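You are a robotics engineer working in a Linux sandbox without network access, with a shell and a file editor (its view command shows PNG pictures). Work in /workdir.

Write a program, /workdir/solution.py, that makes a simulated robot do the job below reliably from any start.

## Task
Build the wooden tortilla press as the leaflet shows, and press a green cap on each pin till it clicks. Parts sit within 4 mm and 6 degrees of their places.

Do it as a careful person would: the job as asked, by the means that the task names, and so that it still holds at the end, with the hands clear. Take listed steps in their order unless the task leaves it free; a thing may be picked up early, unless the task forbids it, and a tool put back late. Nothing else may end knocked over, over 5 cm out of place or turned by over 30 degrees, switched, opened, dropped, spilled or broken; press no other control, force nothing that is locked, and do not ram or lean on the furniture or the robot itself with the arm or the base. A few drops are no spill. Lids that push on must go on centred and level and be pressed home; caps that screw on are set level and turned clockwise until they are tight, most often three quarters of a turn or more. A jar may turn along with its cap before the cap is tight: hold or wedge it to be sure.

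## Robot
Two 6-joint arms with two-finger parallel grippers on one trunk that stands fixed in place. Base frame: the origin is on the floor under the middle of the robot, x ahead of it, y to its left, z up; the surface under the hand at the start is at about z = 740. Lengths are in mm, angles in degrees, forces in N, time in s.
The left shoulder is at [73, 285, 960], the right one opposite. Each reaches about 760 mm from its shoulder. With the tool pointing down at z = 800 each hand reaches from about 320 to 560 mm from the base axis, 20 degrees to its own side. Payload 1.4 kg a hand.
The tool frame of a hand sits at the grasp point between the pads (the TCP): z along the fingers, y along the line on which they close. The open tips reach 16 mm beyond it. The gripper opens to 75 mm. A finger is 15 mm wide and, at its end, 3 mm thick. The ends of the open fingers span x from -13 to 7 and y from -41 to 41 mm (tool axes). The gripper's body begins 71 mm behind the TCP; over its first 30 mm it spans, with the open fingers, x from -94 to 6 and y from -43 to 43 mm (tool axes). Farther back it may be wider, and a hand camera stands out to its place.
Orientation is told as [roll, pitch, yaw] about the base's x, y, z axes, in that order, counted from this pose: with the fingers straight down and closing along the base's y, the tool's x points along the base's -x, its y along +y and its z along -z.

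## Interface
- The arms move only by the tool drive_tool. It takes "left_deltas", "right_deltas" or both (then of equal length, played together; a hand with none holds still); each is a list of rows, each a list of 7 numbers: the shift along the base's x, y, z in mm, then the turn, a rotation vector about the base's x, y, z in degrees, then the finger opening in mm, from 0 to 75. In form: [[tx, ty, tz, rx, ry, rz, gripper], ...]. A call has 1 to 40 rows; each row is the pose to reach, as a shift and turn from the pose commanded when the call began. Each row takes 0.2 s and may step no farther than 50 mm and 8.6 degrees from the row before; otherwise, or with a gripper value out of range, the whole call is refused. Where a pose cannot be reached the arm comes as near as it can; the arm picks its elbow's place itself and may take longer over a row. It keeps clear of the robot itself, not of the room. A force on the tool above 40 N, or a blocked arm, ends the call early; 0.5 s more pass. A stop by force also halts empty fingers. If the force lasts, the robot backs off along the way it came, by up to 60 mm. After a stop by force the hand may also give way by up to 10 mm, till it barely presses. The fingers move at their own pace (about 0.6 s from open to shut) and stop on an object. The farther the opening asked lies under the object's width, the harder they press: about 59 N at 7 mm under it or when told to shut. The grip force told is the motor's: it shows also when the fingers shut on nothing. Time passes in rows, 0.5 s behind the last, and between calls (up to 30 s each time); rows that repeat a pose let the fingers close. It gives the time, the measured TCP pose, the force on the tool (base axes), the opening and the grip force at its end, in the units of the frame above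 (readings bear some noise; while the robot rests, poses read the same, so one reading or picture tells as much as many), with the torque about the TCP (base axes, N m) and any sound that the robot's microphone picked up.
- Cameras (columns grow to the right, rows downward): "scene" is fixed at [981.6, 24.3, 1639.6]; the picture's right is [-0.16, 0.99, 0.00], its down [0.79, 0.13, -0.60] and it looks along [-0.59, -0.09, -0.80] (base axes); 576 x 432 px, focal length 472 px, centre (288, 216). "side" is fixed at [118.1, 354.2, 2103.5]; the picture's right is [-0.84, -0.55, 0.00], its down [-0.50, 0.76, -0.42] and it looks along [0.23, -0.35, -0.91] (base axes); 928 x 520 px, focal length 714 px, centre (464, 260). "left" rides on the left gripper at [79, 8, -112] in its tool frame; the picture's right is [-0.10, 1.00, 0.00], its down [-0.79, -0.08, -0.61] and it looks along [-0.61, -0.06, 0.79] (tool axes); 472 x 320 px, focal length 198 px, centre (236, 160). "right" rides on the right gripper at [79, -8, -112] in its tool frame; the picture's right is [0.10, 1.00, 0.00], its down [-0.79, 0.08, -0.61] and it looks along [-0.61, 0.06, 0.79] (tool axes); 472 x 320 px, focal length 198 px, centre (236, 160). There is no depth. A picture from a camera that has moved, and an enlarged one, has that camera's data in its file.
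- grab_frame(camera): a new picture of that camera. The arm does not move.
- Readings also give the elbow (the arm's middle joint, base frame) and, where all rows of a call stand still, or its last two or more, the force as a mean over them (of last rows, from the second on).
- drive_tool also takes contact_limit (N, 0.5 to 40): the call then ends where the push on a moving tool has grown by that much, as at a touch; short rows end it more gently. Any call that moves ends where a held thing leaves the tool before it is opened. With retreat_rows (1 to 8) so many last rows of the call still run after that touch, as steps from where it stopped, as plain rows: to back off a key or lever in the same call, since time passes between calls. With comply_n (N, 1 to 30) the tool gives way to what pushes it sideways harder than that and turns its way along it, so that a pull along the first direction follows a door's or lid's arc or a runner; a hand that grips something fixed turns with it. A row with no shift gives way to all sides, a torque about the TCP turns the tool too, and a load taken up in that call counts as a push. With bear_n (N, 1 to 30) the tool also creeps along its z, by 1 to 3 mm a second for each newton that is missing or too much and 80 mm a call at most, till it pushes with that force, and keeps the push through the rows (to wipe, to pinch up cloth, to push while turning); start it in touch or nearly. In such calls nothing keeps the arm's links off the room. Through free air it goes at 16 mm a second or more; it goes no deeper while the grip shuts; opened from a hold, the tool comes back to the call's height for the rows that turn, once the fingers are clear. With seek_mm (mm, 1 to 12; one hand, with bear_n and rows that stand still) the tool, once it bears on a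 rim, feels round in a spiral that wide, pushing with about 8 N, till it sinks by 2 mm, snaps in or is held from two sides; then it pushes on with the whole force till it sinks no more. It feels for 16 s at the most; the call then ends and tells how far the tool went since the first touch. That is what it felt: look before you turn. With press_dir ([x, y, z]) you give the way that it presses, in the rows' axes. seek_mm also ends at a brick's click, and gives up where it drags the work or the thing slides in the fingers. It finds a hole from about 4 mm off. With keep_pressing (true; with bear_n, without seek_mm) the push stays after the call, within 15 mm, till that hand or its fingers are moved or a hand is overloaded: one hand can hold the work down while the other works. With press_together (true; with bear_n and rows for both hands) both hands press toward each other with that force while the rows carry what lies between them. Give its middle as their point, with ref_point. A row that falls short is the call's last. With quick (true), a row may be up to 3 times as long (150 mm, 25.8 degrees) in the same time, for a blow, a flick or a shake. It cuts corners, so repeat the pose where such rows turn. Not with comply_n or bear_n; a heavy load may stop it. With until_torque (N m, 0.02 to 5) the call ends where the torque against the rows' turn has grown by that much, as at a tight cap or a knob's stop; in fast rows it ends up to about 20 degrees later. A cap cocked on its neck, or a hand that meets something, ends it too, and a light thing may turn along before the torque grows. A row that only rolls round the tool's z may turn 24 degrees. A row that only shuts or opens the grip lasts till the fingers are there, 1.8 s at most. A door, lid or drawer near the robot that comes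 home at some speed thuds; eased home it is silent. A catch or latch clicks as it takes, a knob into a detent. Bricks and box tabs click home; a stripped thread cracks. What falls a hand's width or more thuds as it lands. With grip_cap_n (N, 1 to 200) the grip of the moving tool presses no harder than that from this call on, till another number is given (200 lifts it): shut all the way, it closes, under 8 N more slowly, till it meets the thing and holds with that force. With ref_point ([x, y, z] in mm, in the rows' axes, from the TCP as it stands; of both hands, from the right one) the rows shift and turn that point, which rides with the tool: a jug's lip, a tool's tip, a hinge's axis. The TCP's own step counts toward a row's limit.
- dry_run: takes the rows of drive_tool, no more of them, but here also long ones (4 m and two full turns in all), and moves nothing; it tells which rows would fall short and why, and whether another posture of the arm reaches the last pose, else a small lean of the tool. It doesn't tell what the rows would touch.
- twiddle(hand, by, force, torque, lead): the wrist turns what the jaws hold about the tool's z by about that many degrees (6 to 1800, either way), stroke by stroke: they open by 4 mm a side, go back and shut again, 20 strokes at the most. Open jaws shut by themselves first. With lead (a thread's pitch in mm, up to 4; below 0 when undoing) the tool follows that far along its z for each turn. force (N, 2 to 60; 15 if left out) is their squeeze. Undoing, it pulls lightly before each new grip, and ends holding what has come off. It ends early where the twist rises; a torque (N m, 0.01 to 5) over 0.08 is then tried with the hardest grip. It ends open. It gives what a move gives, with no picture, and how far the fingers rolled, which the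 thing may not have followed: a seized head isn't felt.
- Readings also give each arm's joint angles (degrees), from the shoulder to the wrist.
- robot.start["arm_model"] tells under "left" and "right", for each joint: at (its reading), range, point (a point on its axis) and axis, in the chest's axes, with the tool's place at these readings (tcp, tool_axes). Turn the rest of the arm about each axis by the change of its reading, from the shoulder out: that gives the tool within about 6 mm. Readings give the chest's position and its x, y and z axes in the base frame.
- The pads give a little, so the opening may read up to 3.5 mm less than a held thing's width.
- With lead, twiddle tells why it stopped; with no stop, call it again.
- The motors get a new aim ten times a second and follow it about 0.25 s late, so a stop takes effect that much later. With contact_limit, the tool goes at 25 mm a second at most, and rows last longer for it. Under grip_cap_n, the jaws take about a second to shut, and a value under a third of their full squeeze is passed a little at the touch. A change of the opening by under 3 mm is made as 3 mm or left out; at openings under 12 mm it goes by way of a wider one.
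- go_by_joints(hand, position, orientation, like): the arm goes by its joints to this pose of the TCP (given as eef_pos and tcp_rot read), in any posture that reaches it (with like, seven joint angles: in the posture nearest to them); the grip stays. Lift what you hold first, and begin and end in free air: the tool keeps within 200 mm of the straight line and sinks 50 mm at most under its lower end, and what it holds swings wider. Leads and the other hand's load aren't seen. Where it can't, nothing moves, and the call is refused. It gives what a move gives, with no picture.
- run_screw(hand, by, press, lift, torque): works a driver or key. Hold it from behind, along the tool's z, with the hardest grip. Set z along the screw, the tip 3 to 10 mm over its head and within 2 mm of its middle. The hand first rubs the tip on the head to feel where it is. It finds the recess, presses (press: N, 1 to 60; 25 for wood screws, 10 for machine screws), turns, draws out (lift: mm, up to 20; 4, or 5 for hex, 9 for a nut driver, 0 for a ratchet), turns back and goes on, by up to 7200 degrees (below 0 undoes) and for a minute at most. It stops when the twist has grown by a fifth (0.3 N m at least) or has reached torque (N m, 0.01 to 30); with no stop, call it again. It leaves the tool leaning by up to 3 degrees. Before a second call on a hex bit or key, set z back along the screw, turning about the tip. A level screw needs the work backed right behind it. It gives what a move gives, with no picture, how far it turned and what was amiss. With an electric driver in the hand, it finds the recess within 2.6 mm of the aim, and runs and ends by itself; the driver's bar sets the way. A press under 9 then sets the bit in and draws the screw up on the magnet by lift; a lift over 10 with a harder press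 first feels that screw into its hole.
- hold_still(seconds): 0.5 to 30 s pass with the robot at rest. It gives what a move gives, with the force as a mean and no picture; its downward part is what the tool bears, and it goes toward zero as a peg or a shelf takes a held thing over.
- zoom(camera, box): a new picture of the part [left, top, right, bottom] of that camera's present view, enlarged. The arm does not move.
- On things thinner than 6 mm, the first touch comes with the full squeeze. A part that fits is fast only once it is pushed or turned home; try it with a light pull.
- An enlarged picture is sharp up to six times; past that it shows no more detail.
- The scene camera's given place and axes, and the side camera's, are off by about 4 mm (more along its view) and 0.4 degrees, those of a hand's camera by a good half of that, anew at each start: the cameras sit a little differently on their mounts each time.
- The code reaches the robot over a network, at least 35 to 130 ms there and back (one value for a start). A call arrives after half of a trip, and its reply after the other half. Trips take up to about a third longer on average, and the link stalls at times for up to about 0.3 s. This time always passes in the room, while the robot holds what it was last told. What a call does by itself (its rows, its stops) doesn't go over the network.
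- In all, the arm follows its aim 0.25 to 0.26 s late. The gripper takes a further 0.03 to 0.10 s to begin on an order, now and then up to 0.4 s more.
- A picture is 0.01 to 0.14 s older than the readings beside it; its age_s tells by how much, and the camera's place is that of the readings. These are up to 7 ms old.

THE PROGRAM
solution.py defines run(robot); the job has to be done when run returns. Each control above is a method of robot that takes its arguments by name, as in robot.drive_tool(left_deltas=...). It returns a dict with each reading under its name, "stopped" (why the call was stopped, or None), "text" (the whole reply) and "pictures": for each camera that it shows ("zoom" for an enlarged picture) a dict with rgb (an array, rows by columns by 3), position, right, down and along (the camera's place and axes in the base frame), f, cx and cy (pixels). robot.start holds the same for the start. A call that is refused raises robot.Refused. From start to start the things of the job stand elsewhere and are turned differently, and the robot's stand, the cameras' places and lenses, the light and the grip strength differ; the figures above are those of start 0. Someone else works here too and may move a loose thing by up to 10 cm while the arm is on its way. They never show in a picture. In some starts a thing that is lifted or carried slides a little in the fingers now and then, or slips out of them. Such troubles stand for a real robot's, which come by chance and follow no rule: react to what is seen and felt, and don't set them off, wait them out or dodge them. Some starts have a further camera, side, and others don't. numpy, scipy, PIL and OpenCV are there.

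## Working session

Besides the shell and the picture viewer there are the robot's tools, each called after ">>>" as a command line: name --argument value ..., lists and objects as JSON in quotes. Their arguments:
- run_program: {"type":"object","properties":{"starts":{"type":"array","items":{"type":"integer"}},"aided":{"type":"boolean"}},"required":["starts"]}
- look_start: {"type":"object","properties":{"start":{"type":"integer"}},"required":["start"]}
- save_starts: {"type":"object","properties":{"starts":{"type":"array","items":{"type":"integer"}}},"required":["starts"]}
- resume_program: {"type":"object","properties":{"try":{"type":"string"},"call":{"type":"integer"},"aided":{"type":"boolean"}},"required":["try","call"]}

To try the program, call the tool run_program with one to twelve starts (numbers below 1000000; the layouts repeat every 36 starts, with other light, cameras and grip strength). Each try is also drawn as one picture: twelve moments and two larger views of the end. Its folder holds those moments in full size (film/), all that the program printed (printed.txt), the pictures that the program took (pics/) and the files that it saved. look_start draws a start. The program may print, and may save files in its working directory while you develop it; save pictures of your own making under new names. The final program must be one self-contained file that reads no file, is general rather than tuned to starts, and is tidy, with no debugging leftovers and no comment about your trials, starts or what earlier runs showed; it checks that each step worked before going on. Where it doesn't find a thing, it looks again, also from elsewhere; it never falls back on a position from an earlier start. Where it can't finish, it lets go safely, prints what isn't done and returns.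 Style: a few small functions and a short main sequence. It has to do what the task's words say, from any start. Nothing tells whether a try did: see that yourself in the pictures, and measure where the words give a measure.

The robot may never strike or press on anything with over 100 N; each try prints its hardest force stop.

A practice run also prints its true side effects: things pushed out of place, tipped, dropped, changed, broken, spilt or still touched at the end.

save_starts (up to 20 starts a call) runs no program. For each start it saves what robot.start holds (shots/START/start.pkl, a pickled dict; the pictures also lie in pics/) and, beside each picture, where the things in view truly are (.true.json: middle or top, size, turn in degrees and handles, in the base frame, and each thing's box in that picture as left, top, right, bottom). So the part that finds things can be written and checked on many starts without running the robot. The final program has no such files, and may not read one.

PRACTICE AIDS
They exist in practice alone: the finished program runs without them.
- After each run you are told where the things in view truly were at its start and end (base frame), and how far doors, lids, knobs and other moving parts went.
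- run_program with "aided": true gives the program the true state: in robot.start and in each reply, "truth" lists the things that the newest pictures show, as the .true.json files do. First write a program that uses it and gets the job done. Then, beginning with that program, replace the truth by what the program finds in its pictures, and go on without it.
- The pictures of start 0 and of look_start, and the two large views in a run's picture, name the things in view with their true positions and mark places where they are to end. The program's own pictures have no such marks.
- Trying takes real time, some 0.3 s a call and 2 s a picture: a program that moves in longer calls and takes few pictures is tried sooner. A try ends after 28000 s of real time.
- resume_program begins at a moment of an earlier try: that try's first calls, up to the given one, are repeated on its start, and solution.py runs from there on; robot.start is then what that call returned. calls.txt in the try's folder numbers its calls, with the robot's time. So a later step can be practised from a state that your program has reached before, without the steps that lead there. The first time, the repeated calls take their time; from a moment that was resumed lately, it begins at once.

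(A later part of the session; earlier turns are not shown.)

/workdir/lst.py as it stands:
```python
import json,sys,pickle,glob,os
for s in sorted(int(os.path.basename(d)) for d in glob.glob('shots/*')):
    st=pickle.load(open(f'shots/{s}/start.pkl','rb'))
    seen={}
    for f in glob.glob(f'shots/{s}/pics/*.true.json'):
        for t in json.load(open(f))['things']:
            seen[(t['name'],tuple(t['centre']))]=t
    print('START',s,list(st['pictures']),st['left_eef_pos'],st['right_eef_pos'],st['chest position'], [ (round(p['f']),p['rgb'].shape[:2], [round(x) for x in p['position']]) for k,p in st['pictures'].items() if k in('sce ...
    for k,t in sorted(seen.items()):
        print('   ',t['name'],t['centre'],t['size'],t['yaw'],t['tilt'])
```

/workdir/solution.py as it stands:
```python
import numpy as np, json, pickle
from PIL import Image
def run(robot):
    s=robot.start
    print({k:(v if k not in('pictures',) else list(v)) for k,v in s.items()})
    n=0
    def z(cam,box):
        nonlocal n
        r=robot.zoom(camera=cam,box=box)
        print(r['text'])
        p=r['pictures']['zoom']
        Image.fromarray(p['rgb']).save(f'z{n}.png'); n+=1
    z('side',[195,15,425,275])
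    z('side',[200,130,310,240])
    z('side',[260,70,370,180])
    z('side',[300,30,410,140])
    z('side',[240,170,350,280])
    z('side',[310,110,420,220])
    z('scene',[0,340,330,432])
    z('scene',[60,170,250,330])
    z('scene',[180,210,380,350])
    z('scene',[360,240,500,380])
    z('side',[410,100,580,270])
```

```bash
cd /workdir; sed -i "s/t\['size'\],t\['yaw'\],t\['tilt'\]/t.get('size'),t.get('yaw'),t.get('tilt')/" lst.py; sed -i "s/seen\[(t\['name'\],tuple(t\['centre'\]))\]=t/seen[(t['name'],tuple(t.get('centre',t.get('top',[]))))]=t/; s/print('   ',t\['name'\],t\['centre'\]/print('   ',t['name'],k[1]/" lst.py; python3 lst.py | grep -v "t-shirt" | sed 's/\.0//g' | tail -n +42
```

```text
    hinge pin (485, -375, 762) [20, 20, 88] -90 90
    hinge pin (485, -305, 762) [20, 20, 88] -90 90
    pin cap (386, -375, 762) [20, 20, 19] -90 90
    pin cap (386, -305, 762) [20, 20, 19] -90 90
    press bed (542, -95, 766) [280, 160, 28] -90 0
    press lever (342, 18, 764) [277, 28, 24] -97 0
    press lid (570, 186, 775) [207, 160, 46] 36 0
    short post (399, -206, 789) [32, 14, 75] -114 0
    short post (447, -486, 789) [32, 14, 75] 13 0
    tall post (385, -450, 802) [32, 14, 100] -100 0
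    tall post (576, -546, 767) [32, 14, 100] -42 64
    tortilla press work board (477, -95, 753) [800, 330, 26] -90 0
START 4 ['scene', 'right', 'left', 'side'] [297.1, 146.9, 975.3] [273.9, -442.2, 971.7] [0, -0, 959.8] [(554, (432, 576), [506, -626, 1637]), (601, (520, 928), [332, 902, 1410])]
    hinge pin (435, -125, 762) [20, 20, 88] -90 90
    hinge pin (435, -55, 762) [20, 20, 88] -90 90
    pin cap (337, -125, 762) [20, 20, 19] -90 90
    pin cap (337, -55, 762) [20, 20, 19] -90 90
    press bed (492, 155, 766) [280, 160, 28] -90 0
    press lever (337, 227, 764) [277, 28, 24] -90 0
    press lid (477, 441, 775) [207, 160, 46] -90 0
    short post (266, 117, 789) [32, 14, 75] 48 0
    short post (453, -222, 789) [32, 14, 75] -161 0
    tall post (413, -237, 802) [32, 14, 100] -94 0
    tall post (606, 5, 790) [32, 14, 100] 2 0
    tortilla press work board (427, 155, 753) [800, 330, 26] -90 0
START 5 ['scene', 'right', 'left', 'side'] [264.1, 60.6, 977.6] [220, -507, 973.6] [0.1, -0, 959.9] [(491, (432, 576), [227, -586, 1699]), (682, (520, 928), [280, -12, 1876])]
    hinge pin (485, -275, 762) [20, 20, 88] -90 90
    hinge pin (485, -205, 762) [20, 20, 88] -90 90
    pin cap (386, -275, 762) [20, 20, 19] -90 90
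    pin cap (386, -205, 762) [20, 20, 19] -90 90
    press bed (542, 5, 766) [280, 160, 28] -90 0
    press lever (348, -4, 764) [277, 28, 24] -95 0
    press lid (597, 281, 775) [207, 160, 46] 90 0
    short post (444, -377, 789) [32, 14, 75] -133 0
    short post (507, -373, 789) [32, 14, 75] 159 0
    tall post (343, -320, 802) [32, 14, 100] -5 0
    tall post (710, -242, 747) [32, 14, 100] -63 90
    tortilla press work board (477, 5, 753) [800, 330, 26] -90 0
START 6 ['scene', 'right', 'left', 'side'] [271.8, 5.9, 977.4] [274.1, -377.8, 1031.9] [0.2, -0, 959.8] [(488, (432, 576), [299, -841, 1569]), (714, (520, 928), [-32, -9, 1848])]
    hinge pin (385, -325, 762) [20, 20, 88] -90 90
    hinge pin (385, -255, 762) [20, 20, 88] -90 90
    pin cap (287, -325, 762) [20, 20, 19] -90 90
    pin cap (287, -255, 762) [20, 20, 19] -90 90
    press bed (442, -45, 766) [280, 160, 28] -90 0
    press lever (297, -55, 764) [277, 28, 24] 103 0
    press lid (476, 237, 775) [207, 160, 46] 14 0
    short post (365, -460, 777) [32, 14, 75] 177 0
    short post (461, -460, 777) [32, 14, 75] -148 0
    tall post (225, -320, 802) [32, 14, 100] -143 0
    tall post (329, -363, 802) [32, 14, 100] 18 0
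    tortilla press work board (377, -45, 753) [800, 330, 26] -90 0
START 7 ['scene', 'right', 'left', 'side'] [266, 58.8, 976.5] [238.6, -489, 978.4] [-0.3, -0.1, 960.1] [(458, (432, 576), [435, 729, 1447]), (670, (520, 928), [411, -31, 1869])]
    hinge pin (485, -225, 762) [20, 20, 88] -90 90
    hinge pin (485, -155, 762) [20, 20, 88] -90 90
    pin cap (386, -225, 762) [20, 20, 19] -90 90
    pin cap (386, -155, 762) [20, 20, 19] -90 90
    press bed (542, 55, 766) [280, 160, 28] -90 0
    press lever (378, 210, 764) [277, 28, 24] -92 0
    press lid (529, 288, 775) [207, 160, 46] -179 0
    short post (323, -267, 789) [32, 14, 75] -121 0
    short post (659, -221, 747) [32, 14, 75] 3 90
    tall post (468, -283, 802) [32, 14, 100] 46 0
    tall post (629, -285, 802) [32, 14, 100] -88 0
    tortilla press work board (477, 55, 753) [800, 330, 26] -90 0
START 8 ['scene', 'right', 'left', 'side'] [272.1, -0.7, 977.6] [181.9, -529.2, 975.2] [0, 0, 959.8] [(508, (432, 576), [564, -882, 1466]), (555, (520, 928), [279, 729, 1466])]
    hinge pin (435, -325, 762) [20, 20, 88] -90 90
    hinge pin (435, -255, 762) [20, 20, 88] -90 90
    pin cap (336, -325, 762) [20, 20, 19] -90 90
    pin cap (336, -255, 762) [20, 20, 19] -90 90
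    press bed (492, -45, 766) [280, 160, 28] -90 0
    press lever (317, 171, 764) [277, 28, 24] -78 0
    press lid (538, 251, 775) [207, 160, 46] -109 0
    short post (396, -213, 789) [32, 14, 75] 28 0
    short post (475, -434, 789) [32, 14, 75] 21 0
    tall post (418, -441, 802) [32, 14, 100] -21 0
    tall post (562, -462, 790) [32, 14, 100] 3 0
    tortilla press work board (427, -45, 753) [800, 330, 26] -90 0
START 9 ['scene', 'right', 'left', 'side'] [325.2, 225.3, 975.2] [293.1, -406.9, 971.1] [-0.1, -0, 959.9] [(548, (432, 576), [-133, 834, 1436]), (696, (520, 928), [105, 49, 1920])]
    hinge pin (385, -75, 762) [20, 20, 88] -90 90
    hinge pin (385, -5, 762) [20, 20, 88] -90 90
    leaflet (735, 183, 873) [420, 193, 265] -93 0
    pin cap (286, -75, 762) [20, 20, 19] -90 90
    pin cap (286, -5, 762) [20, 20, 19] -90 90
    press bed (442, 205, 766) [280, 160, 28] -90 0
    press lever (275, 372, 764) [277, 28, 24] 82 0
    press lid (465, 493, 775) [207, 160, 46] 10 0
    short post (298, 119, 789) [32, 14, 75] 20 0
    short post (560, 160, 777) [32, 14, 75] 51 0
    tall post (460, -214, 790) [32, 14, 100] -31 0
    tall post (520, -270, 749) [32, 14, 100] -14 90
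    tortilla press work board (377, 205, 753) [800, 330, 26] -90 0
START 10 ['scene', 'right', 'left', 'side'] [272.2, 3.4, 978.1] [283.4, -273.9, 1012.9] [-0, -0.1, 959.9] [(474, (432, 576), [776, -684, 1373]), (714, (520, 928), [82, -834, 1191])]
    hinge pin (385, -275, 762) [20, 20, 88] -90 90
    hinge pin (385, -205, 762) [20, 20, 88] -90 90
    leaflet (677, 90, 873) [420, 193, 265] -90 0
    pin cap (286, -275, 762) [20, 20, 19] -90 90
    pin cap (286, -205, 762) [20, 20, 19] -90 90
    press bed (442, 5, 766) [280, 160, 28] -90 0
    press lever (260, -12, 764) [277, 28, 24] 103 0
    press lid (396, 283, 775) [207, 160, 46] 95 0
    short post (397, -374, 789) [32, 14, 75] 154 0
    short post (441, -379, 789) [32, 14, 75] -101 0
    tall post (561, -403, 790) [32, 14, 100] -177 0
    tall post (579, -247, 756) [32, 14, 100] -106 90
    tortilla press work board (377, 5, 753) [800, 330, 26] -90 0
START 11 ['scene', 'right', 'left', 'side'] [272.7, 4.6, 1000.9] [190.4, -520.2, 973.9] [0.1, 0, 960] [(544, (432, 576), [151, -687, 1672]), (714, (520, 928), [108, -41, 2212])]
    hinge pin (485, -375, 762) [20, 20, 88] -90 90
    hinge pin (485, -305, 762) [20, 20, 88] -90 90
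    pin cap (386, -375, 762) [20, 20, 19] -90 90
    pin cap (386, -305, 762) [20, 20, 19] -90 90
    press bed (542, -95, 766) [280, 160, 28] -90 0
    press lever (391, 92, 764) [277, 28, 24] 93 0
    press lid (570, 212, 775) [207, 160, 46] 10 0
    short post (339, -207, 789) [32, 14, 75] -14 0
    short post (695, -513, 747) [32, 14, 75] -141 90
    tall post (347, -300, 802) [32, 14, 100] -132 0
    tall post (655, -299, 790) [32, 14, 100] -130 0
    tortilla press work board (477, -95, 753) [800, 330, 26] -90 0
START 12 ['scene', 'right', 'left', 'side'] [270.9, 30.7, 977.3] [317.1, -233, 975.9] [0.1, 0.1, 960.1] [(594, (432, 576), [1127, -895, 1562]), (714, (520, 928), [68, 123, 1789])]
    hinge pin (435, -325, 762) [20, 20, 88] -90 90
    hinge pin (435, -255, 762) [20, 20, 88] -90 90
    pin cap (336, -325, 762) [20, 20, 19] -90 90
    pin cap (336, -255, 762) [20, 20, 19] -90 90
    press bed (492, -45, 766) [280, 160, 28] -90 0
    press lever (314, 47, 764) [277, 28, 24] -99 0
    press lid (491, 237, 775) [207, 160, 46] 78 0
    short post (339, -207, 789) [32, 14, 75] -167 0
    short post (633, -260, 747) [32, 14, 75] 75 90
    tall post (606, -463, 790) [32, 14, 100] -31 0
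    tall post (607, -23, 790) [32, 14, 100] -58 0
    tortilla press work board (427, -45, 753) [800, 330, 26] -90 0
START 13 ['scene', 'right', 'left', 'side'] [297.4, 150.7, 975.3] [264.6, -53.6, 976.3] [-0.1, -0, 959.8] [(409, (432, 576), [859, 496, 1683]), (714, (520, 928), [-20, 982, 1213])]
    hinge pin (435, -125, 762) [20, 20, 88] -90 90
    hinge pin (435, -55, 762) [20, 20, 88] -90 90
    pin cap (336, -125, 762) [20, 20, 19] -90 90
    pin cap (336, -55, 762) [20, 20, 19] -90 90
    press bed (492, 155, 766) [280, 160, 28] -90 0
    press lever (279, 283, 764) [277, 28, 24] -91 0
    press lid (529, 434, 775) [207, 160, 46] 159 0
    short post (291, 108, 789) [32, 14, 75] -151 0
    short post (333, -228, 789) [32, 14, 75] -10 0
    tall post (281, -170, 802) [32, 14, 100] -97 0
    tall post (379, 146, 802) [32, 14, 100] 86 0
    tortilla press work board (427, 155, 753) [800, 330, 26] -90 0
START 14 ['scene', 'right', 'left', 'side'] [272.6, 11.8, 978.1] [184.1, -514.3, 1019.1] [0, -0, 960.1] [(594, (432, 576), [-306, 524, 1843]), (686, (520, 928), [130, -218, 1844])]
    hinge pin (435, -325, 762) [20, 20, 88] -90 90
    hinge pin (435, -255, 762) [20, 20, 88] -90 90
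    pin cap (337, -325, 762) [20, 20, 19] -90 90
    pin cap (337, -255, 762) [20, 20, 19] -90 90
    press bed (492, -45, 766) [280, 160, 28] -90 0
    press lever (337, 27, 764) [277, 28, 24] -90 0
    press lid (520, 203, 775) [207, 160, 46] -9 0
    short post (377, -216, 789) [32, 14, 75] -34 0
    short post (632, -393, 747) [32, 14, 75] -70 90
    tall post (272, -253, 802) [32, 14, 100] 51 0
    tall post (585, -347, 802) [32, 14, 100] 175 0
    tortilla press work board (427, -45, 753) [800, 330, 26] -90 0
START 15 ['scene', 'right', 'left', 'side'] [272.2, -4.8, 977.9] [275.2, -282.2, 974.1] [-0, 0.1, 960.2] [(510, (432, 576), [97, -681, 1516]), (540, (520, 928), [174, 167, 1808])]
    hinge pin (435, -325, 762) [20, 20, 88] -90 90
    hinge pin (435, -255, 762) [20, 20, 88] -90 90
    pin cap (337, -325, 762) [20, 20, 19] -90 90
    pin cap (337, -255, 762) [20, 20, 19] -90 90
    press bed (492, -45, 766) [280, 160, 28] -90 0
    press lever (302, 120, 764) [277, 28, 24] -79 0
    press lid (494, 267, 775) [207, 160, 46] -132 0
    short post (409, -422, 789) [32, 14, 75] 29 0
    short post (587, -440, 789) [32, 14, 75] -95 0
    tall post (292, -200, 802) [32, 14, 100] -121 0
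    tall post (655, -343, 747) [32, 14, 100] -87 90
    tortilla press work board (427, -45, 753) [800, 330, 26] -90 0
START 16 ['scene', 'right', 'left', 'side'] [320.4, 98.6, 975] [313.8, -238, 975.5] [-0.1, 0.2, 960.1] [(506, (432, 576), [818, -507, 1522]), (714, (520, 928), [169, 139, 1846])]
    hinge pin (435, -225, 762) [20, 20, 88] -90 90
    hinge pin (435, -155, 762) [20, 20, 88] -90 90
    leaflet (735, 161, 873) [420, 193, 265] -85 0
    pin cap (336, -225, 762) [20, 20, 19] -90 90
    pin cap (336, -155, 762) [20, 20, 19] -90 90
    press bed (492, 55, 766) [280, 160, 28] -90 0
    press lever (316, 76, 764) [277, 28, 24] 103 0
    press lid (409, 341, 775) [207, 160, 46] 162 0
    short post (489, -297, 789) [32, 14, 75] 10 0
    short post (581, -225, 789) [32, 14, 75] -21 0
    tall post (311, -294, 802) [32, 14, 100] 155 0
    tall post (495, -338, 802) [32, 14, 100] 167 0
    tortilla press work board (427, 55, 753) [800, 330, 26] -90 0
START 17 ['scene', 'right', 'left', 'side'] [267.4, 54.5, 1008.9] [209.6, -515.1, 973.8] [-0.1, -0.1, 960.1] [(565, (432, 576), [200, -560, 1721]), (692, (520, 928), [130, 53, 1834])]
    hinge pin (485, -275, 762) [20, 20, 88] -90 90
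    hinge pin (485, -205, 762) [20, 20, 88] -90 90
    pin cap (386, -275, 762) [20, 20, 19] -90 90
    pin cap (386, -205, 762) [20, 20, 19] -90 90
    press bed (542, 5, 766) [280, 160, 28] -90 0
    press lever (333, 110, 764) [277, 28, 24] 97 0
    press lid (581, 273, 775) [207, 160, 46] -85 0
    short post (426, -310, 789) [32, 14, 75] -178 0
    short post (723, -371, 756) [32, 14, 75] 166 90
    tall post (478, -365, 802) [32, 14, 100] 9 0
    tall post (526, -323, 802) [32, 14, 100] -47 0
    tortilla press work board (477, 5, 753) [800, 330, 26] -90 0
```

>>> save_starts --starts '[36,37,39,41,73,1085]'

```text
shots/36: start.pkl, pics/000_scene.true.json, pics/000_right.true.json, pics/000_left.true.json, pics/000_side.true.json
shots/37: start.pkl, pics/000_scene.true.json, pics/000_right.true.json, pics/000_left.true.json, pics/000_side.true.json
shots/39: start.pkl, pics/000_scene.true.json, pics/000_right.true.json, pics/000_left.true.json, pics/000_side.true.json
shots/41: start.pkl, pics/000_scene.true.json, pics/000_right.true.json, pics/000_left.true.json, pics/000_side.true.json
shots/73: start.pkl, pics/000_scene.true.json, pics/000_right.true.json, pics/000_left.true.json, pics/000_side.true.json
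shots/1085: start.pkl, pics/000_scene.true.json, pics/000_right.true.json, pics/000_left.true.json, pics/000_side.true.json
```

```bash
cd /workdir; python3 lst.py | grep -v "t-shirt" | sed 's/\.0//g' | awk '/^START (36|37|39|41|73|1085|3) /{p=1;print;next} /^START/{p=0} p'; cat > mont.py <<'EOF'
import sys,pickle,numpy as np,cv2
from PIL import Image
def mont(ims,cols,out,w=None):
    h=max(i.shape[0] for i in ims); w=max(i.shape[1] for i in ims)
    rows=(len(ims)+cols-1)//cols
    M=np.zeros((rows*h,cols*w,3),np.uint8)
    for k,i in enumerate(ims):
        M[k//cols*h:k//cols*h+i.shape[0],k%cols*w:k%cols*w+i.shape[1]]=i
    Image.fromarray(M).save(out)
if __name__=='__main__':
    cam=sys.argv[1]; ims=[]
    for s in sys.argv[3:]:
        st=pickle.load(open(f'shots/{s}/start.pkl','rb'))
        if cam in st['pictures']:
            im=st['pictures'][cam]['rgb'].copy(); cv2.putText(im,s,(5,25),0,0.8,(255,255,0),2); ims.append(im)
    mont(ims,int(sys.argv[2]),'m.png')
EOF
python3 mont.py scene 3 1 2 3 4 5 6 7 8 9; cp m.png m1.png; python3 mont.py scene 3 10 11 12 13 14 15 16 17 37
```

```text
START 3 ['scene', 'right', 'left', 'side'] [268.6, -45.5, 979.4] [281.9, -392.3, 1002.8] [0.1, 0, 960.1] [(508, (432, 576), [917, -689, 1611]), (714, (520, 928), [214, 115, 1864])]
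    hinge pin (485, -375, 762) [20, 20, 88] -90 90
    hinge pin (485, -305, 762) [20, 20, 88] -90 90
    pin cap (386, -375, 762) [20, 20, 19] -90 90
    pin cap (386, -305, 762) [20, 20, 19] -90 90
    press bed (542, -95, 766) [280, 160, 28] -90 0
    press lever (342, 18, 764) [277, 28, 24] -97 0
    press lid (570, 186, 775) [207, 160, 46] 36 0
    short post (399, -206, 789) [32, 14, 75] -114 0
    short post (447, -486, 789) [32, 14, 75] 13 0
    tall post (385, -450, 802) [32, 14, 100] -100 0
    tall post (576, -546, 767) [32, 14, 100] -42 64
    tortilla press work board (477, -95, 753) [800, 330, 26] -90 0
START 36 ['scene', 'right', 'left', 'side'] [271.8, 3.3, 978] [190.6, -519.6, 974.1] [-0, 0, 959.9] [(512, (432, 576), [234, -634, 1716]), (673, (520, 928), [176, -38, 1868])]
    hinge pin (485, -375, 762) [20, 20, 88] -90 90
    hinge pin (485, -305, 762) [20, 20, 88] -90 90
    pin cap (386, -375, 762) [20, 20, 19] -90 90
    pin cap (386, -305, 762) [20, 20, 19] -90 90
    press bed (542, -95, 766) [280, 160, 28] -90 0
    press lever (387, -24, 764) [277, 28, 24] -90 0
    press lid (545, 231, 775) [207, 160, 46] 5 0
    short post (323, -274, 789) [32, 14, 75] -169 0
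    short post (625, -337, 789) [32, 14, 75] -86 0
    tall post (381, -235, 802) [32, 14, 100] -84 0
    tall post (625, -265, 802) [32, 14, 100] 90 0
    tortilla press work board (477, -95, 753) [800, 330, 26] -90 0
START 37 ['scene', 'right', 'left', 'side'] [264.8, 70.5, 996.8] [305.6, -250.5, 1024.9] [0.1, 0.2, 959.9] [(534, (432, 576), [762, -658, 1470]), (709, (520, 928), [130, 197, 1858])]
    hinge pin (435, -225, 762) [20, 20, 88] -90 90
    hinge pin (435, -155, 762) [20, 20, 88] -90 90
    pin cap (336, -225, 762) [20, 20, 19] -90 90
    pin cap (336, -155, 762) [20, 20, 19] -90 90
    press bed (492, 55, 766) [280, 160, 28] -90 0
    press lever (337, 126, 764) [277, 28, 24] -90 0
    press lid (532, 345, 775) [207, 160, 46] -103 0
    short post (354, -271, 789) [32, 14, 75] -167 0
    short post (486, -121, 789) [32, 14, 75] -13 0
    tall post (437, -303, 802) [32, 14, 100] -121 0
    tall post (498, -361, 790) [32, 14, 100] 146 0
    tortilla press work board (427, 55, 753) [800, 330, 26] -90 0
START 39 ['scene', 'right', 'left', 'side'] [268.6, -46.8, 979.4] [305.1, -429.1, 975] [0.1, 0, 960] [(594, (432, 576), [-648, 853, 1850]), (714, (520, 928), [271, 40, 1893])]
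    hinge pin (485, -375, 762) [20, 20, 88] -90 90
    hinge pin (485, -305, 762) [20, 20, 88] -90 90
    pin cap (387, -375, 762) [20, 20, 19] -90 90
    pin cap (387, -305, 762) [20, 20, 19] -90 90
    press bed (542, -95, 766) [280, 160, 28] -90 0
    press lever (342, 18, 764) [277, 28, 24] -97 0
    press lid (570, 186, 775) [207, 160, 46] 36 0
    short post (399, -206, 789) [32, 14, 75] -114 0
    short post (447, -486, 789) [32, 14, 75] 13 0
    tall post (385, -450, 802) [32, 14, 100] -100 0
    tall post (577, -546, 767) [32, 14, 100] -42 64
    tortilla press work board (477, -95, 753) [800, 330, 26] -90 0
START 41 ['scene', 'right', 'left', 'side'] [262.8, 69.7, 977.6] [317.7, -234.2, 1005.9] [0.1, 0.1, 960] [(477, (432, 576), [247, -714, 1454]), (631, (520, 928), [687, -151, 1814])]
    hinge pin (485, -275, 762) [20, 20, 88] -90 90
    hinge pin (485, -205, 762) [20, 20, 88] -90 90
    pin cap (386, -275, 762) [20, 20, 19] -90 90
    pin cap (386, -205, 762) [20, 20, 19] -90 90
    press bed (542, 5, 766) [280, 160, 28] -90 0
    press lever (348, -4, 764) [277, 28, 24] -95 0
    press lid (597, 281, 775) [207, 160, 46] 90 0
    short post (444, -377, 789) [32, 14, 75] -133 0
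    short post (507, -373, 789) [32, 14, 75] 159 0
    tall post (343, -320, 802) [32, 14, 100] -5 0
    tall post (710, -242, 747) [32, 14, 100] -63 90
    tortilla press work board (477, 5, 753) [800, 330, 26] -90 0
START 73 ['scene', 'right', 'left', 'side'] [264.8, 59.5, 977.9] [338.3, -202, 975.4] [-0.1, -0.2, 960] [(594, (432, 576), [-54, -961, 1669]), (643, (520, 928), [796, 269, 2161])]
    hinge pin (435, -225, 762) [20, 20, 88] -90 90
    hinge pin (435, -155, 762) [20, 20, 88] -90 90
    leaflet (737, -68, 873) [420, 193, 265] -91 0
    pin cap (336, -225, 762) [20, 20, 19] -90 90
    pin cap (336, -155, 762) [20, 20, 19] -90 90
    press bed (492, 55, 766) [280, 160, 28] -90 0
    press lever (337, 126, 764) [277, 28, 24] -90 0
    press lid (532, 345, 775) [207, 160, 46] -103 0
    short post (354, -271, 789) [32, 14, 75] -167 0
    short post (486, -121, 789) [32, 14, 75] -13 0
    tall post (437, -303, 802) [32, 14, 100] -121 0
    tall post (498, -361, 790) [32, 14, 100] 146 0
    tortilla press work board (427, 55, 753) [800, 330, 26] -90 0
START 1085 ['scene', 'right', 'left', 'side'] [267.9, 41.8, 978.2] [220.2, -505.7, 1029.2] [0, 0.2, 960.1] [(489, (432, 576), [265, -634, 1686]), (459, (520, 928), [593, -79, 1904])]
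    hinge pin (485, -275, 762) [20, 20, 88] -90 90
    hinge pin (485, -205, 762) [20, 20, 88] -90 90
    pin cap (386, -275, 762) [20, 20, 19] -90 90
    pin cap (386, -205, 762) [20, 20, 19] -90 90
    press bed (542, 5, 766) [280, 160, 28] -90 0
    press lever (348, -4, 764) [277, 28, 24] -95 0
    press lid (597, 281, 775) [207, 160, 46] 90 0
    short post (444, -377, 789) [32, 14, 75] -133 0
    short post (507, -373, 789) [32, 14, 75] 159 0
    tall post (343, -320, 802) [32, 14, 100] -5 0
    tall post (710, -242, 747) [32, 14, 100] -63 90
    tortilla press work board (477, 5, 753) [800, 330, 26] -90 0
```

View /workdir/m1.png

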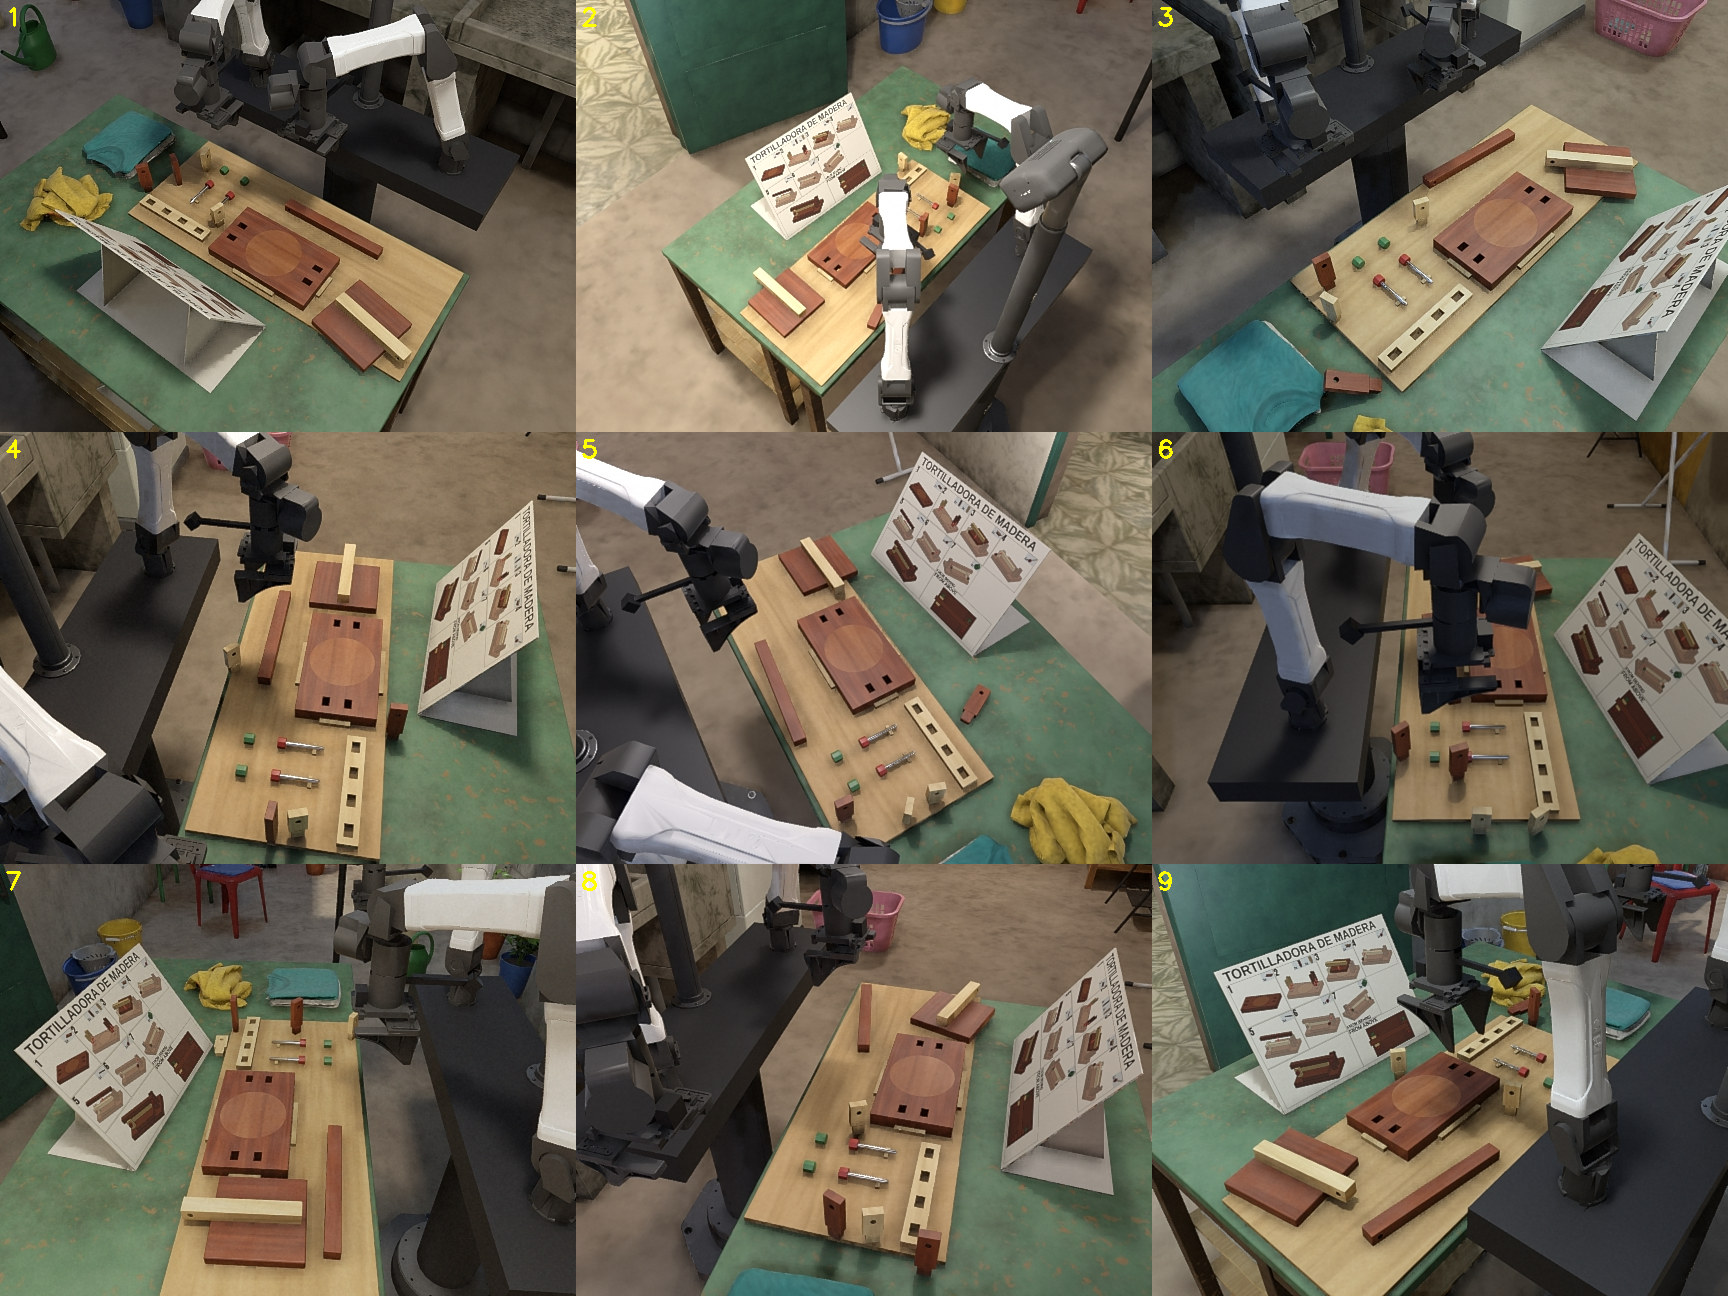

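View /workdir/m.png

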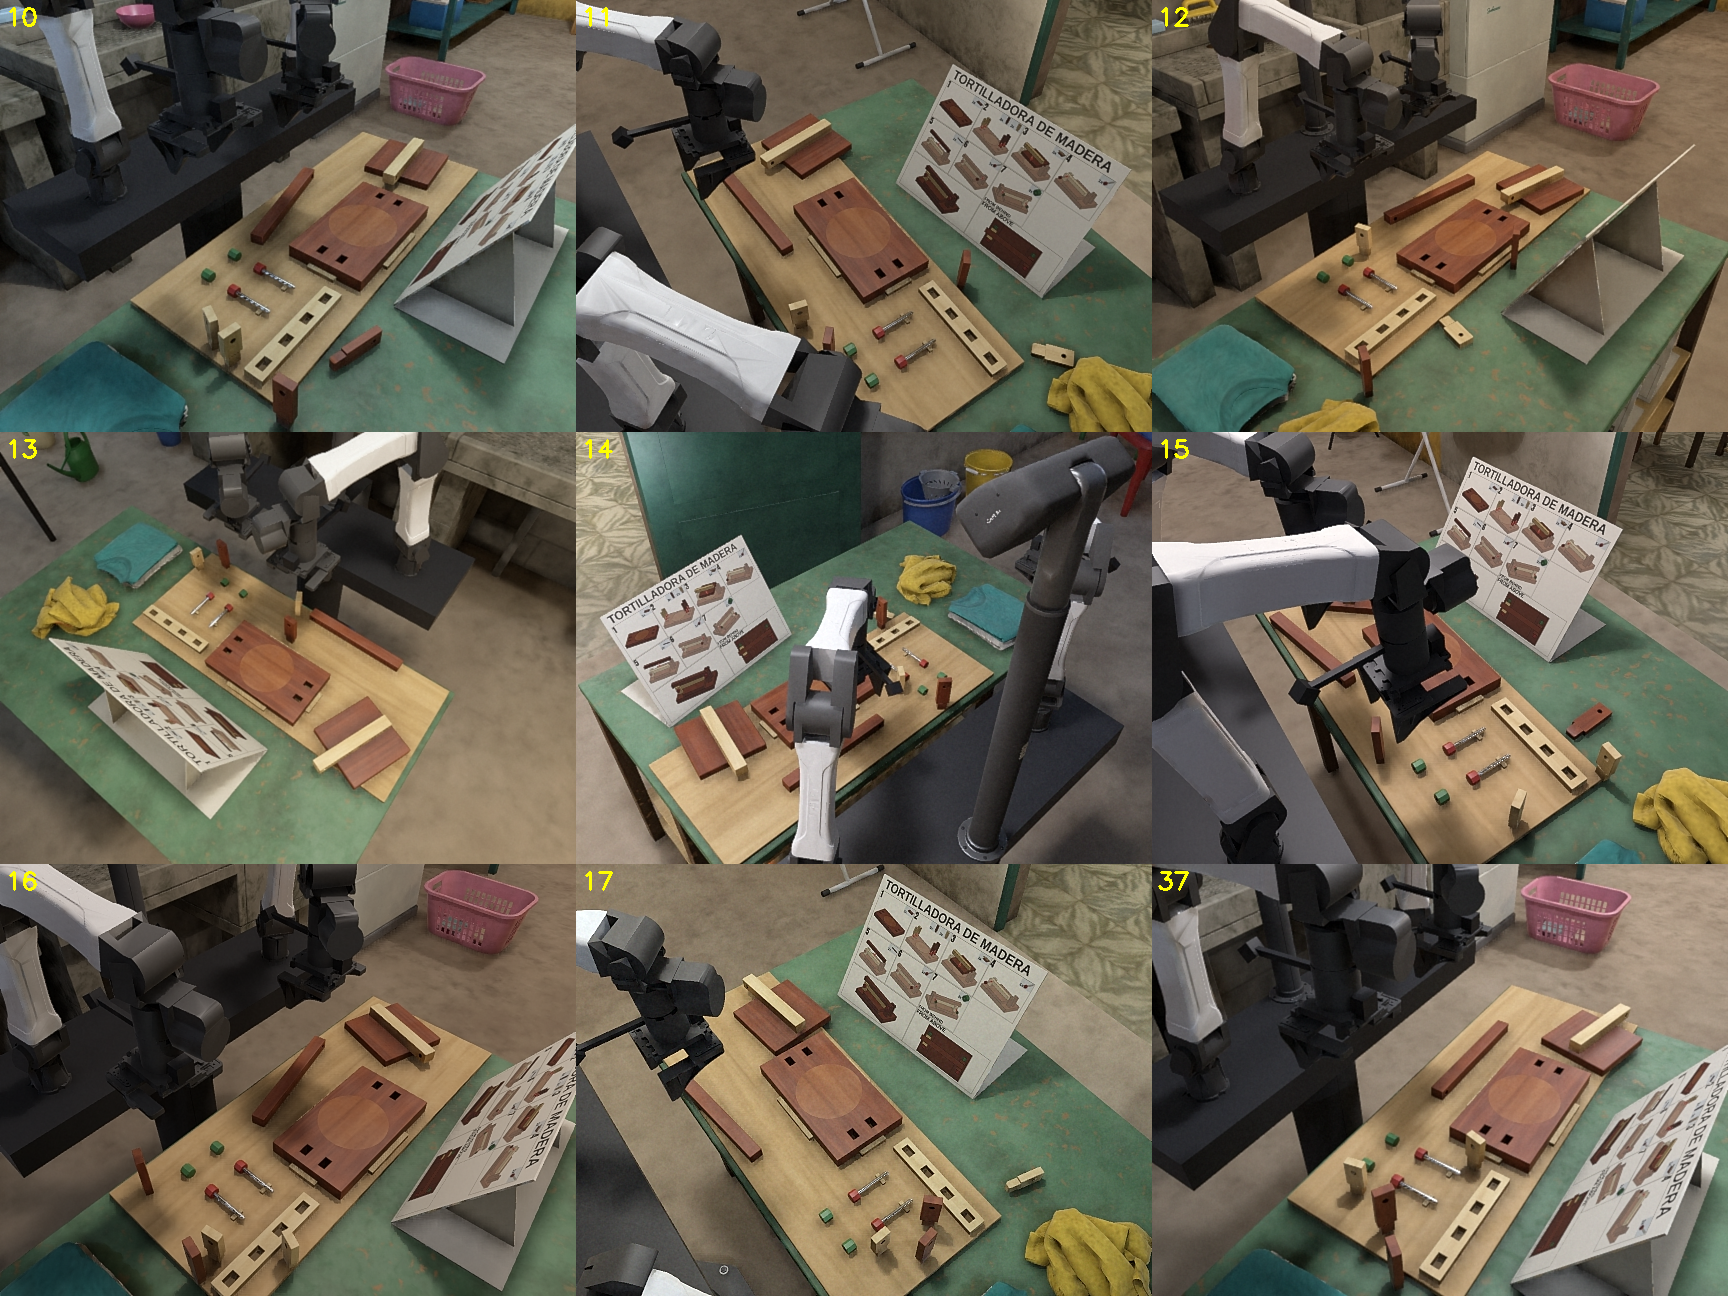

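```bash
cd /workdir; cat > kin0.py <<'EOF'
import pickle,glob,numpy as np
from scipy.spatial.transform import Rotation as Ro
np.set_printoptions(precision=2,suppress=True,linewidth=150)
for s in [0,1,9,11]:
    st=pickle.load(open(f'shots/{s}/start.pkl','rb'))
    for h in('left','right'):
        m=st['arm_model'][h]
        P=np.array(m['point']);A=np.array(m['axis']);q=np.array(m['at']);t=np.array(m['tcp']);R=np.array(m['tool_axes']).T
        zero=np.array([0,0,0,0,0,90,0.])
        for i in range(7):
            if i==2: continue
            r=Ro.from_rotvec(A[i]/np.linalg.norm(A[i])*np.radians(zero[i]-q[i])).as_matrix()
            P[i+1:]=(P[i+1:]-P[i])@r.T+P[i];A[i+1:]=A[i+1:]@r.T;t=r@(t-P[i])+P[i];R=r@R
        if s==0: print(P,A,sep='\n')
        print(s,h,t,R.ravel())
        # camera in tool frame
        Rt=Ro.from_euler('xyz',st[h+'_tcp_rot'],degrees=True).as_matrix()@np.diag([-1,1,-1.])
        p=st['pictures'][h]
        print('   cam',Rt.T@(np.array(p['position'])-st[h+'_eef_pos']),(Rt.T@np.array([p['right'],p['down'],p['along']]).T).T.ravel()*100,p['f'],p['rgb'].shape)
EOF
python3 kin0.py; python3 -c "
import cv2,scipy,numpy;print(cv2.__version__,scipy.__version__,numpy.__version__)"; which gcc g++ cc; python3 -c "import matplotlib"; python3 -c "import numba"; lscpu | head -20
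```

```text
[[ 60.   300.   -40.9 ]
 [ 80.   299.98   0.  ]
 [ 80.   299.98   0.  ]
 [ 79.94 300.   264.02]
 [ 20.   299.94 509.06]
 [-19.53 299.98 583.02]
 [ 19.96 300.   618.36]]
[[ 0.  0. -1.]
 [-0.  1.  0.]
 [ 0.  0.  0.]
 [-0.  1. -0.]
 [-0.  1.  0.]
 [-1. -0.  0.]
 [-0.  0. -1.]]
0 left [ 63.99 300.02 749.32] [ 1. -0.  0.  0.  1. -0. -0.  0.  1.]
   cam [  80.02    7.32 -112.54] [ -9.66  99.53  -0.13 -78.66  -7.71 -61.26 -60.97  -5.82  79.05] 197.9 (320, 472, 3)
[[  60.   -300.    -40.9 ]
 [  80.03 -299.99   -0.  ]
 [  80.03 -299.99   -0.  ]
 [  79.99 -300.01  264.01]
 [  20.   -299.97  509.06]
 [ -19.49 -300.04  583.05]
 [  19.99 -300.04  618.36]]
[[ 0.  0.  1.]
 [ 0.  1.  0.]
 [ 0.  0.  0.]
 [ 0.  1.  0.]
 [ 0.  1.  0.]
 [ 1. -0.  0.]
 [-0. -0.  1.]]
0 right [  64.   -300.03  749.33] [ 1. -0. -0.  0.  1. -0.  0.  0.  1.]
   cam [  80.01   -7.35 -110.89] [  9.84  99.52  -0.14 -78.63   7.69 -61.29 -60.98   6.14  79.02] 197.9 (320, 472, 3)
1 left [ 63.96 299.97 749.24] [ 1.  0. -0. -0.  1.  0.  0. -0.  1.]
   cam [  79.74    8.42 -112.16] [ -9.61  99.54   0.17 -78.68  -7.49 -61.26 -60.97  -6.02  79.03] 197.9 (320, 472, 3)
1 right [  63.99 -299.99  749.14] [ 1.  0.  0. -0.  1.  0. -0. -0.  1.]
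   cam [  79.15   -7.48 -110.93] [  9.95  99.5    0.14 -78.65   7.95 -61.25 -60.96   5.99  79.05] 197.9 (320, 472, 3)
9 left [ 63.86 300.06 749.33] [ 1.  0. -0. -0.  1. -0.  0.  0.  1.]
   cam [  80.06    8.03 -112.1 ] [ -9.71  99.52   0.14 -78.7   -7.59 -61.22 -60.93  -6.06  79.07] 197.9 (320, 472, 3)
9 right [  63.9  -300.02  749.27] [ 1.  0. -0. -0.  1.  0. -0. -0.  1.]
   cam [  79.17   -7.69 -110.94] [  9.76  99.52   0.16 -78.68   7.81 -61.23 -60.94   5.86  79.06] 197.9 (320, 472, 3)
11 left [ 64.   299.97 749.4 ] [ 1.  0. -0. -0.  1. -0.  0. -0.  1.]
   cam [  79.76    7.23 -112.31] [ -9.74  99.52   0.11 -78.7   -7.64 -61.21 -60.92  -6.05  79.08] 197.9 (320, 472, 3)
11 right [  64.1  -299.95  749.31] [ 1. -0.  0.  0.  1. -0. -0. -0.  1.]
   cam [  79.93   -7.46 -111.34] [  9.8   99.52   0.12 -78.76   7.83 -61.12 -60.83   5.88  79.15] 197.9 (320, 472, 3)
4.12.0 1.16.1 2.3.5which: no gcc in (/usr/local/sbin:/usr/local/bin:/usr/sbin:/usr/bin:/sbin:/bin)
which: no g++ in (/usr/local/sbin:/usr/local/bin:/usr/sbin:/usr/bin:/sbin:/bin)
which: no cc in (/usr/local/sbin:/usr/local/bin:/usr/sbin:/usr/bin:/sbin:/bin)
Traceback (most recent call last):
  File "<string>", line 1, in <module>
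    import matplotlib
ModuleNotFoundError: No module named 'matplotlib'
Traceback (most recent call last):
  File "<string>", line 1, in <module>
    import numba
ModuleNotFoundError: No module named 'numba'
bash: lscpu: command not found
```

```bash
cd /workdir; df -h . | tail -1; mkdir -p src; cat > src/kin.py <<'EOF'
import numpy as np
from scipy.spatial.transform import Rotation as Ro
DOWN=np.diag([-1.,1,-1])
SIDE={'left':-1,'right':1}
LO=np.array([-148,-88,2,-88,2,-118.]);HI=np.array([173,118,175,88,178,118.])
def rot(v): return Ro.from_rotvec(np.radians(v)).as_matrix()
def rv(R): return np.degrees(Ro.from_matrix(R).as_rotvec())
def pose(p=(0,0,0),R=np.eye(3)):
    T=np.eye(4);T[:3,:3]=R;T[:3,3]=p;return T
def rpy(r): return Ro.from_euler('xyz',r,degrees=True).as_matrix()@DOWN
def inv(T): return pose(-T[:3,:3].T@T[:3,3],T[:3,:3].T)
def app(T,p): return np.asarray(p,float)@T[:3,:3].T+T[:3,3]
def frames(h,q):
    s=SIDE[h]
    steps=[((60,-300*s,960),(0,0,s*q[0])),((20,0,0),(0,q[1],0)),((0,0,264),(0,q[2],0)),((-60,0,245),(0,q[3],0)),((0,0,74),(s*(q[4]-90),0,0)),((0,0,0),(0,0,s*q[5])),((44,0,166.3),(0,0,0))]
    T=np.eye(4);out=[]
    for p,r in steps:
        T=T@pose(p,rot(r));out.append(T)
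    return out
def fk(h,q): return frames(h,q)[-1]
def ik(h,T):
    s=SIDE[h];R=T[:3,:3]
    W=app(T,(-44,0,-166.3))-(60,-300*s,960)
    a=np.arctan2(W[1],W[0]);M=rot((0,0,-np.degrees(a)))@R
    b=np.arcsin(-M[1,2]);p=np.arctan2(M[0,2],M[2,2])%(2*np.pi);c=np.arctan2(M[1,0],M[1,1])
    r=np.hypot(W[0],W[1])-20-74*np.sin(p);z=W[2]-74*np.cos(p)
    L=np.hypot(60,245);k=(r*r+z*z-264**2-L*L)/(2*264*L)
    if abs(k)>1: return None
    e=np.arccos(k);q2=np.arctan2(r,z)-np.arctan2(L*np.sin(e),264+L*k);q3=e+np.arctan2(60,245)
    return np.degrees([s*a,q2,q3,p-q2-q3,s*b+np.pi/2,s*c])
def margin(q): return -99 if q is None else min((q-LO).min(),(HI-q).min())
EOF
cat > src/ex.py <<'EOF'
import pickle
class Ex:
    def __init__(s,robot):
        s.r=robot;s.last=robot.start;s.cmd={h:s.meas(h) for h in SIDE};s.grip={h:75 for h in SIDE};s.log=[]
    def meas(s,h): return pose(s.last[h+'_eef_pos'],rpy(s.last[h+'_tcp_rot']))
    def q(s,h): return np.delete(np.array(s.last[h+'_joint angles']),2)
    def rec(s,tag,r,**k):
        s.log.append(dict(tag=tag,r=r,last={k:v for k,v in s.last.items() if k!='pictures'},cmd=dict(s.cmd),**k))
    def move(s,h,T,grip=None,step=30,astep=6,hold=0,quiet=False,**kw):
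        if grip is not None: s.grip[h]=grip
        while True:
            C=s.cmd[h];d=T[:3,3]-C[:3,3];w=rv(T[:3,:3]@C[:3,:3].T)
            n=int(max(1,np.ceil(np.linalg.norm(d)/step),np.ceil(np.linalg.norm(w)/astep)));m=min(n,40-hold)
            rows=[[*map(float,d*i/n),*map(float,w*i/n),s.grip[h]] for i in range(1,m+1)];rows+=[rows[-1]]*hold
            r=s.r.drive_tool(**{h+'_deltas':rows},**kw);s.last=r
            s.cmd[h]=pose(C[:3,3]+d*m/n,rot(w*m/n)@C[:3,:3]);s.rec('move',r,h=h)
            M=s.meas(h)
            if not quiet: print(h,'err',np.round(M[:3,3]-s.cmd[h][:3,3],1),np.round(rv(M[:3,:3]@s.cmd[h][:3,:3].T),1),'q',s.q(h),'F',r[h+'_force'],'w',r[h+'_width'],r['stopped'],list(r.get('pictures',{})))
            if m==n or r['stopped']: return r
    def pic(s,cam,box=None,tag=''):
        r=s.r.grab_frame(camera=cam) if box is None else s.r.zoom(camera=cam,box=[float(b) for b in box])
        s.rec('pic',r,cam=cam,name=tag);return list(r['pictures'].values())[0]
    def zoomat(s,cam,p,P,k,tag=''):
        v=np.array(P)-p['position'];z=v@p['along'];u=p['cx']+p['f']*(v@p['right'])/z;w=p['cy']+p['f']*(v@p['down'])/z
        H,W=p['rgb'].shape[:2];a=W/2/k;b=H/2/k;u=np.clip(u,a,W-a);w=np.clip(w,b,H-b)
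        return s.pic(cam,[round(u-a),round(w-b),round(u+a),round(w+b)],tag)
    def save(s): pickle.dump(s.log,open('log.pkl','wb'))
EOF
cat > t1.py <<'EOF'
def run(robot):
    import time,os
    print(os.getcwd(),os.listdir('.'),os.cpu_count())
    e=Ex(robot)
    for h in SIDE: print(h,e.q(h),ik(h,e.meas(h)))
    try:
        r=e.move('left',pose((300,250,1000),rpy((0,0,0))))
        print(r['text']); print(r.keys())
        sc=robot.start['pictures']['scene'];sd=robot.start['pictures']['side']
        for nm,P in dict(mortR=(542,-205,780),mortL=(542,15,780),post1=(625,-300,800),post2=(350,-250,800),pins=(470,-340,762),caps=(386,-340,762),lever=(387,-150,764),lid=(560,231,780),rack=(590,-400,760)).items():
            e.zoomat('scene',sc,P,6,nm);e.zoomat('side',sd,P,6,nm)
        # view the pins & caps
        e.move('right',pose((400,-345,930),rpy((0,-20,0))))
        p=e.pic('right')
        for P in [(386,-305,762),(386,-375,762),(470,-305,762),(381,-235,830),(381,-235,770)]: e.zoomat('right',p,P,4)
        e.move('right',pose((520,-205,950),rpy((0,0,0))))
        p=e.pic('right')
        for P in [(520,-205,780),(564,-205,780),(625,-265,840)]: e.zoomat('right',p,P,5)
        for P in [(540,-205,1000),(540,-205,1100)]:
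            e.zoomat('scene',sc,P,2.5);e.zoomat('side',sd,P,2.5)
        e.move('right',pose((520,-205,950),rpy((0,0,60))))
        for P in [(540,-205,1030)]:
            e.zoomat('scene',sc,P,2);e.zoomat('side',sd,P,2)
        e.move('left',pose((450,231,900),rpy((0,-20,0))))
        p=e.pic('left')
        for P in [(450,225,790),(640,240,790)]: e.zoomat('left',p,P,3)
        r=robot.dry_run(left_deltas=[[400,0,0,0,0,0,75]]);print(r['text'],r.keys())
        r=robot.hold_still(seconds=0.5);print(r['text'])
    finally: e.save()
EOF
cat src/kin.py src/ex.py t1.py > solution.py
```

```text
/dev/vda        252G  1.5G   80G   2% /
```

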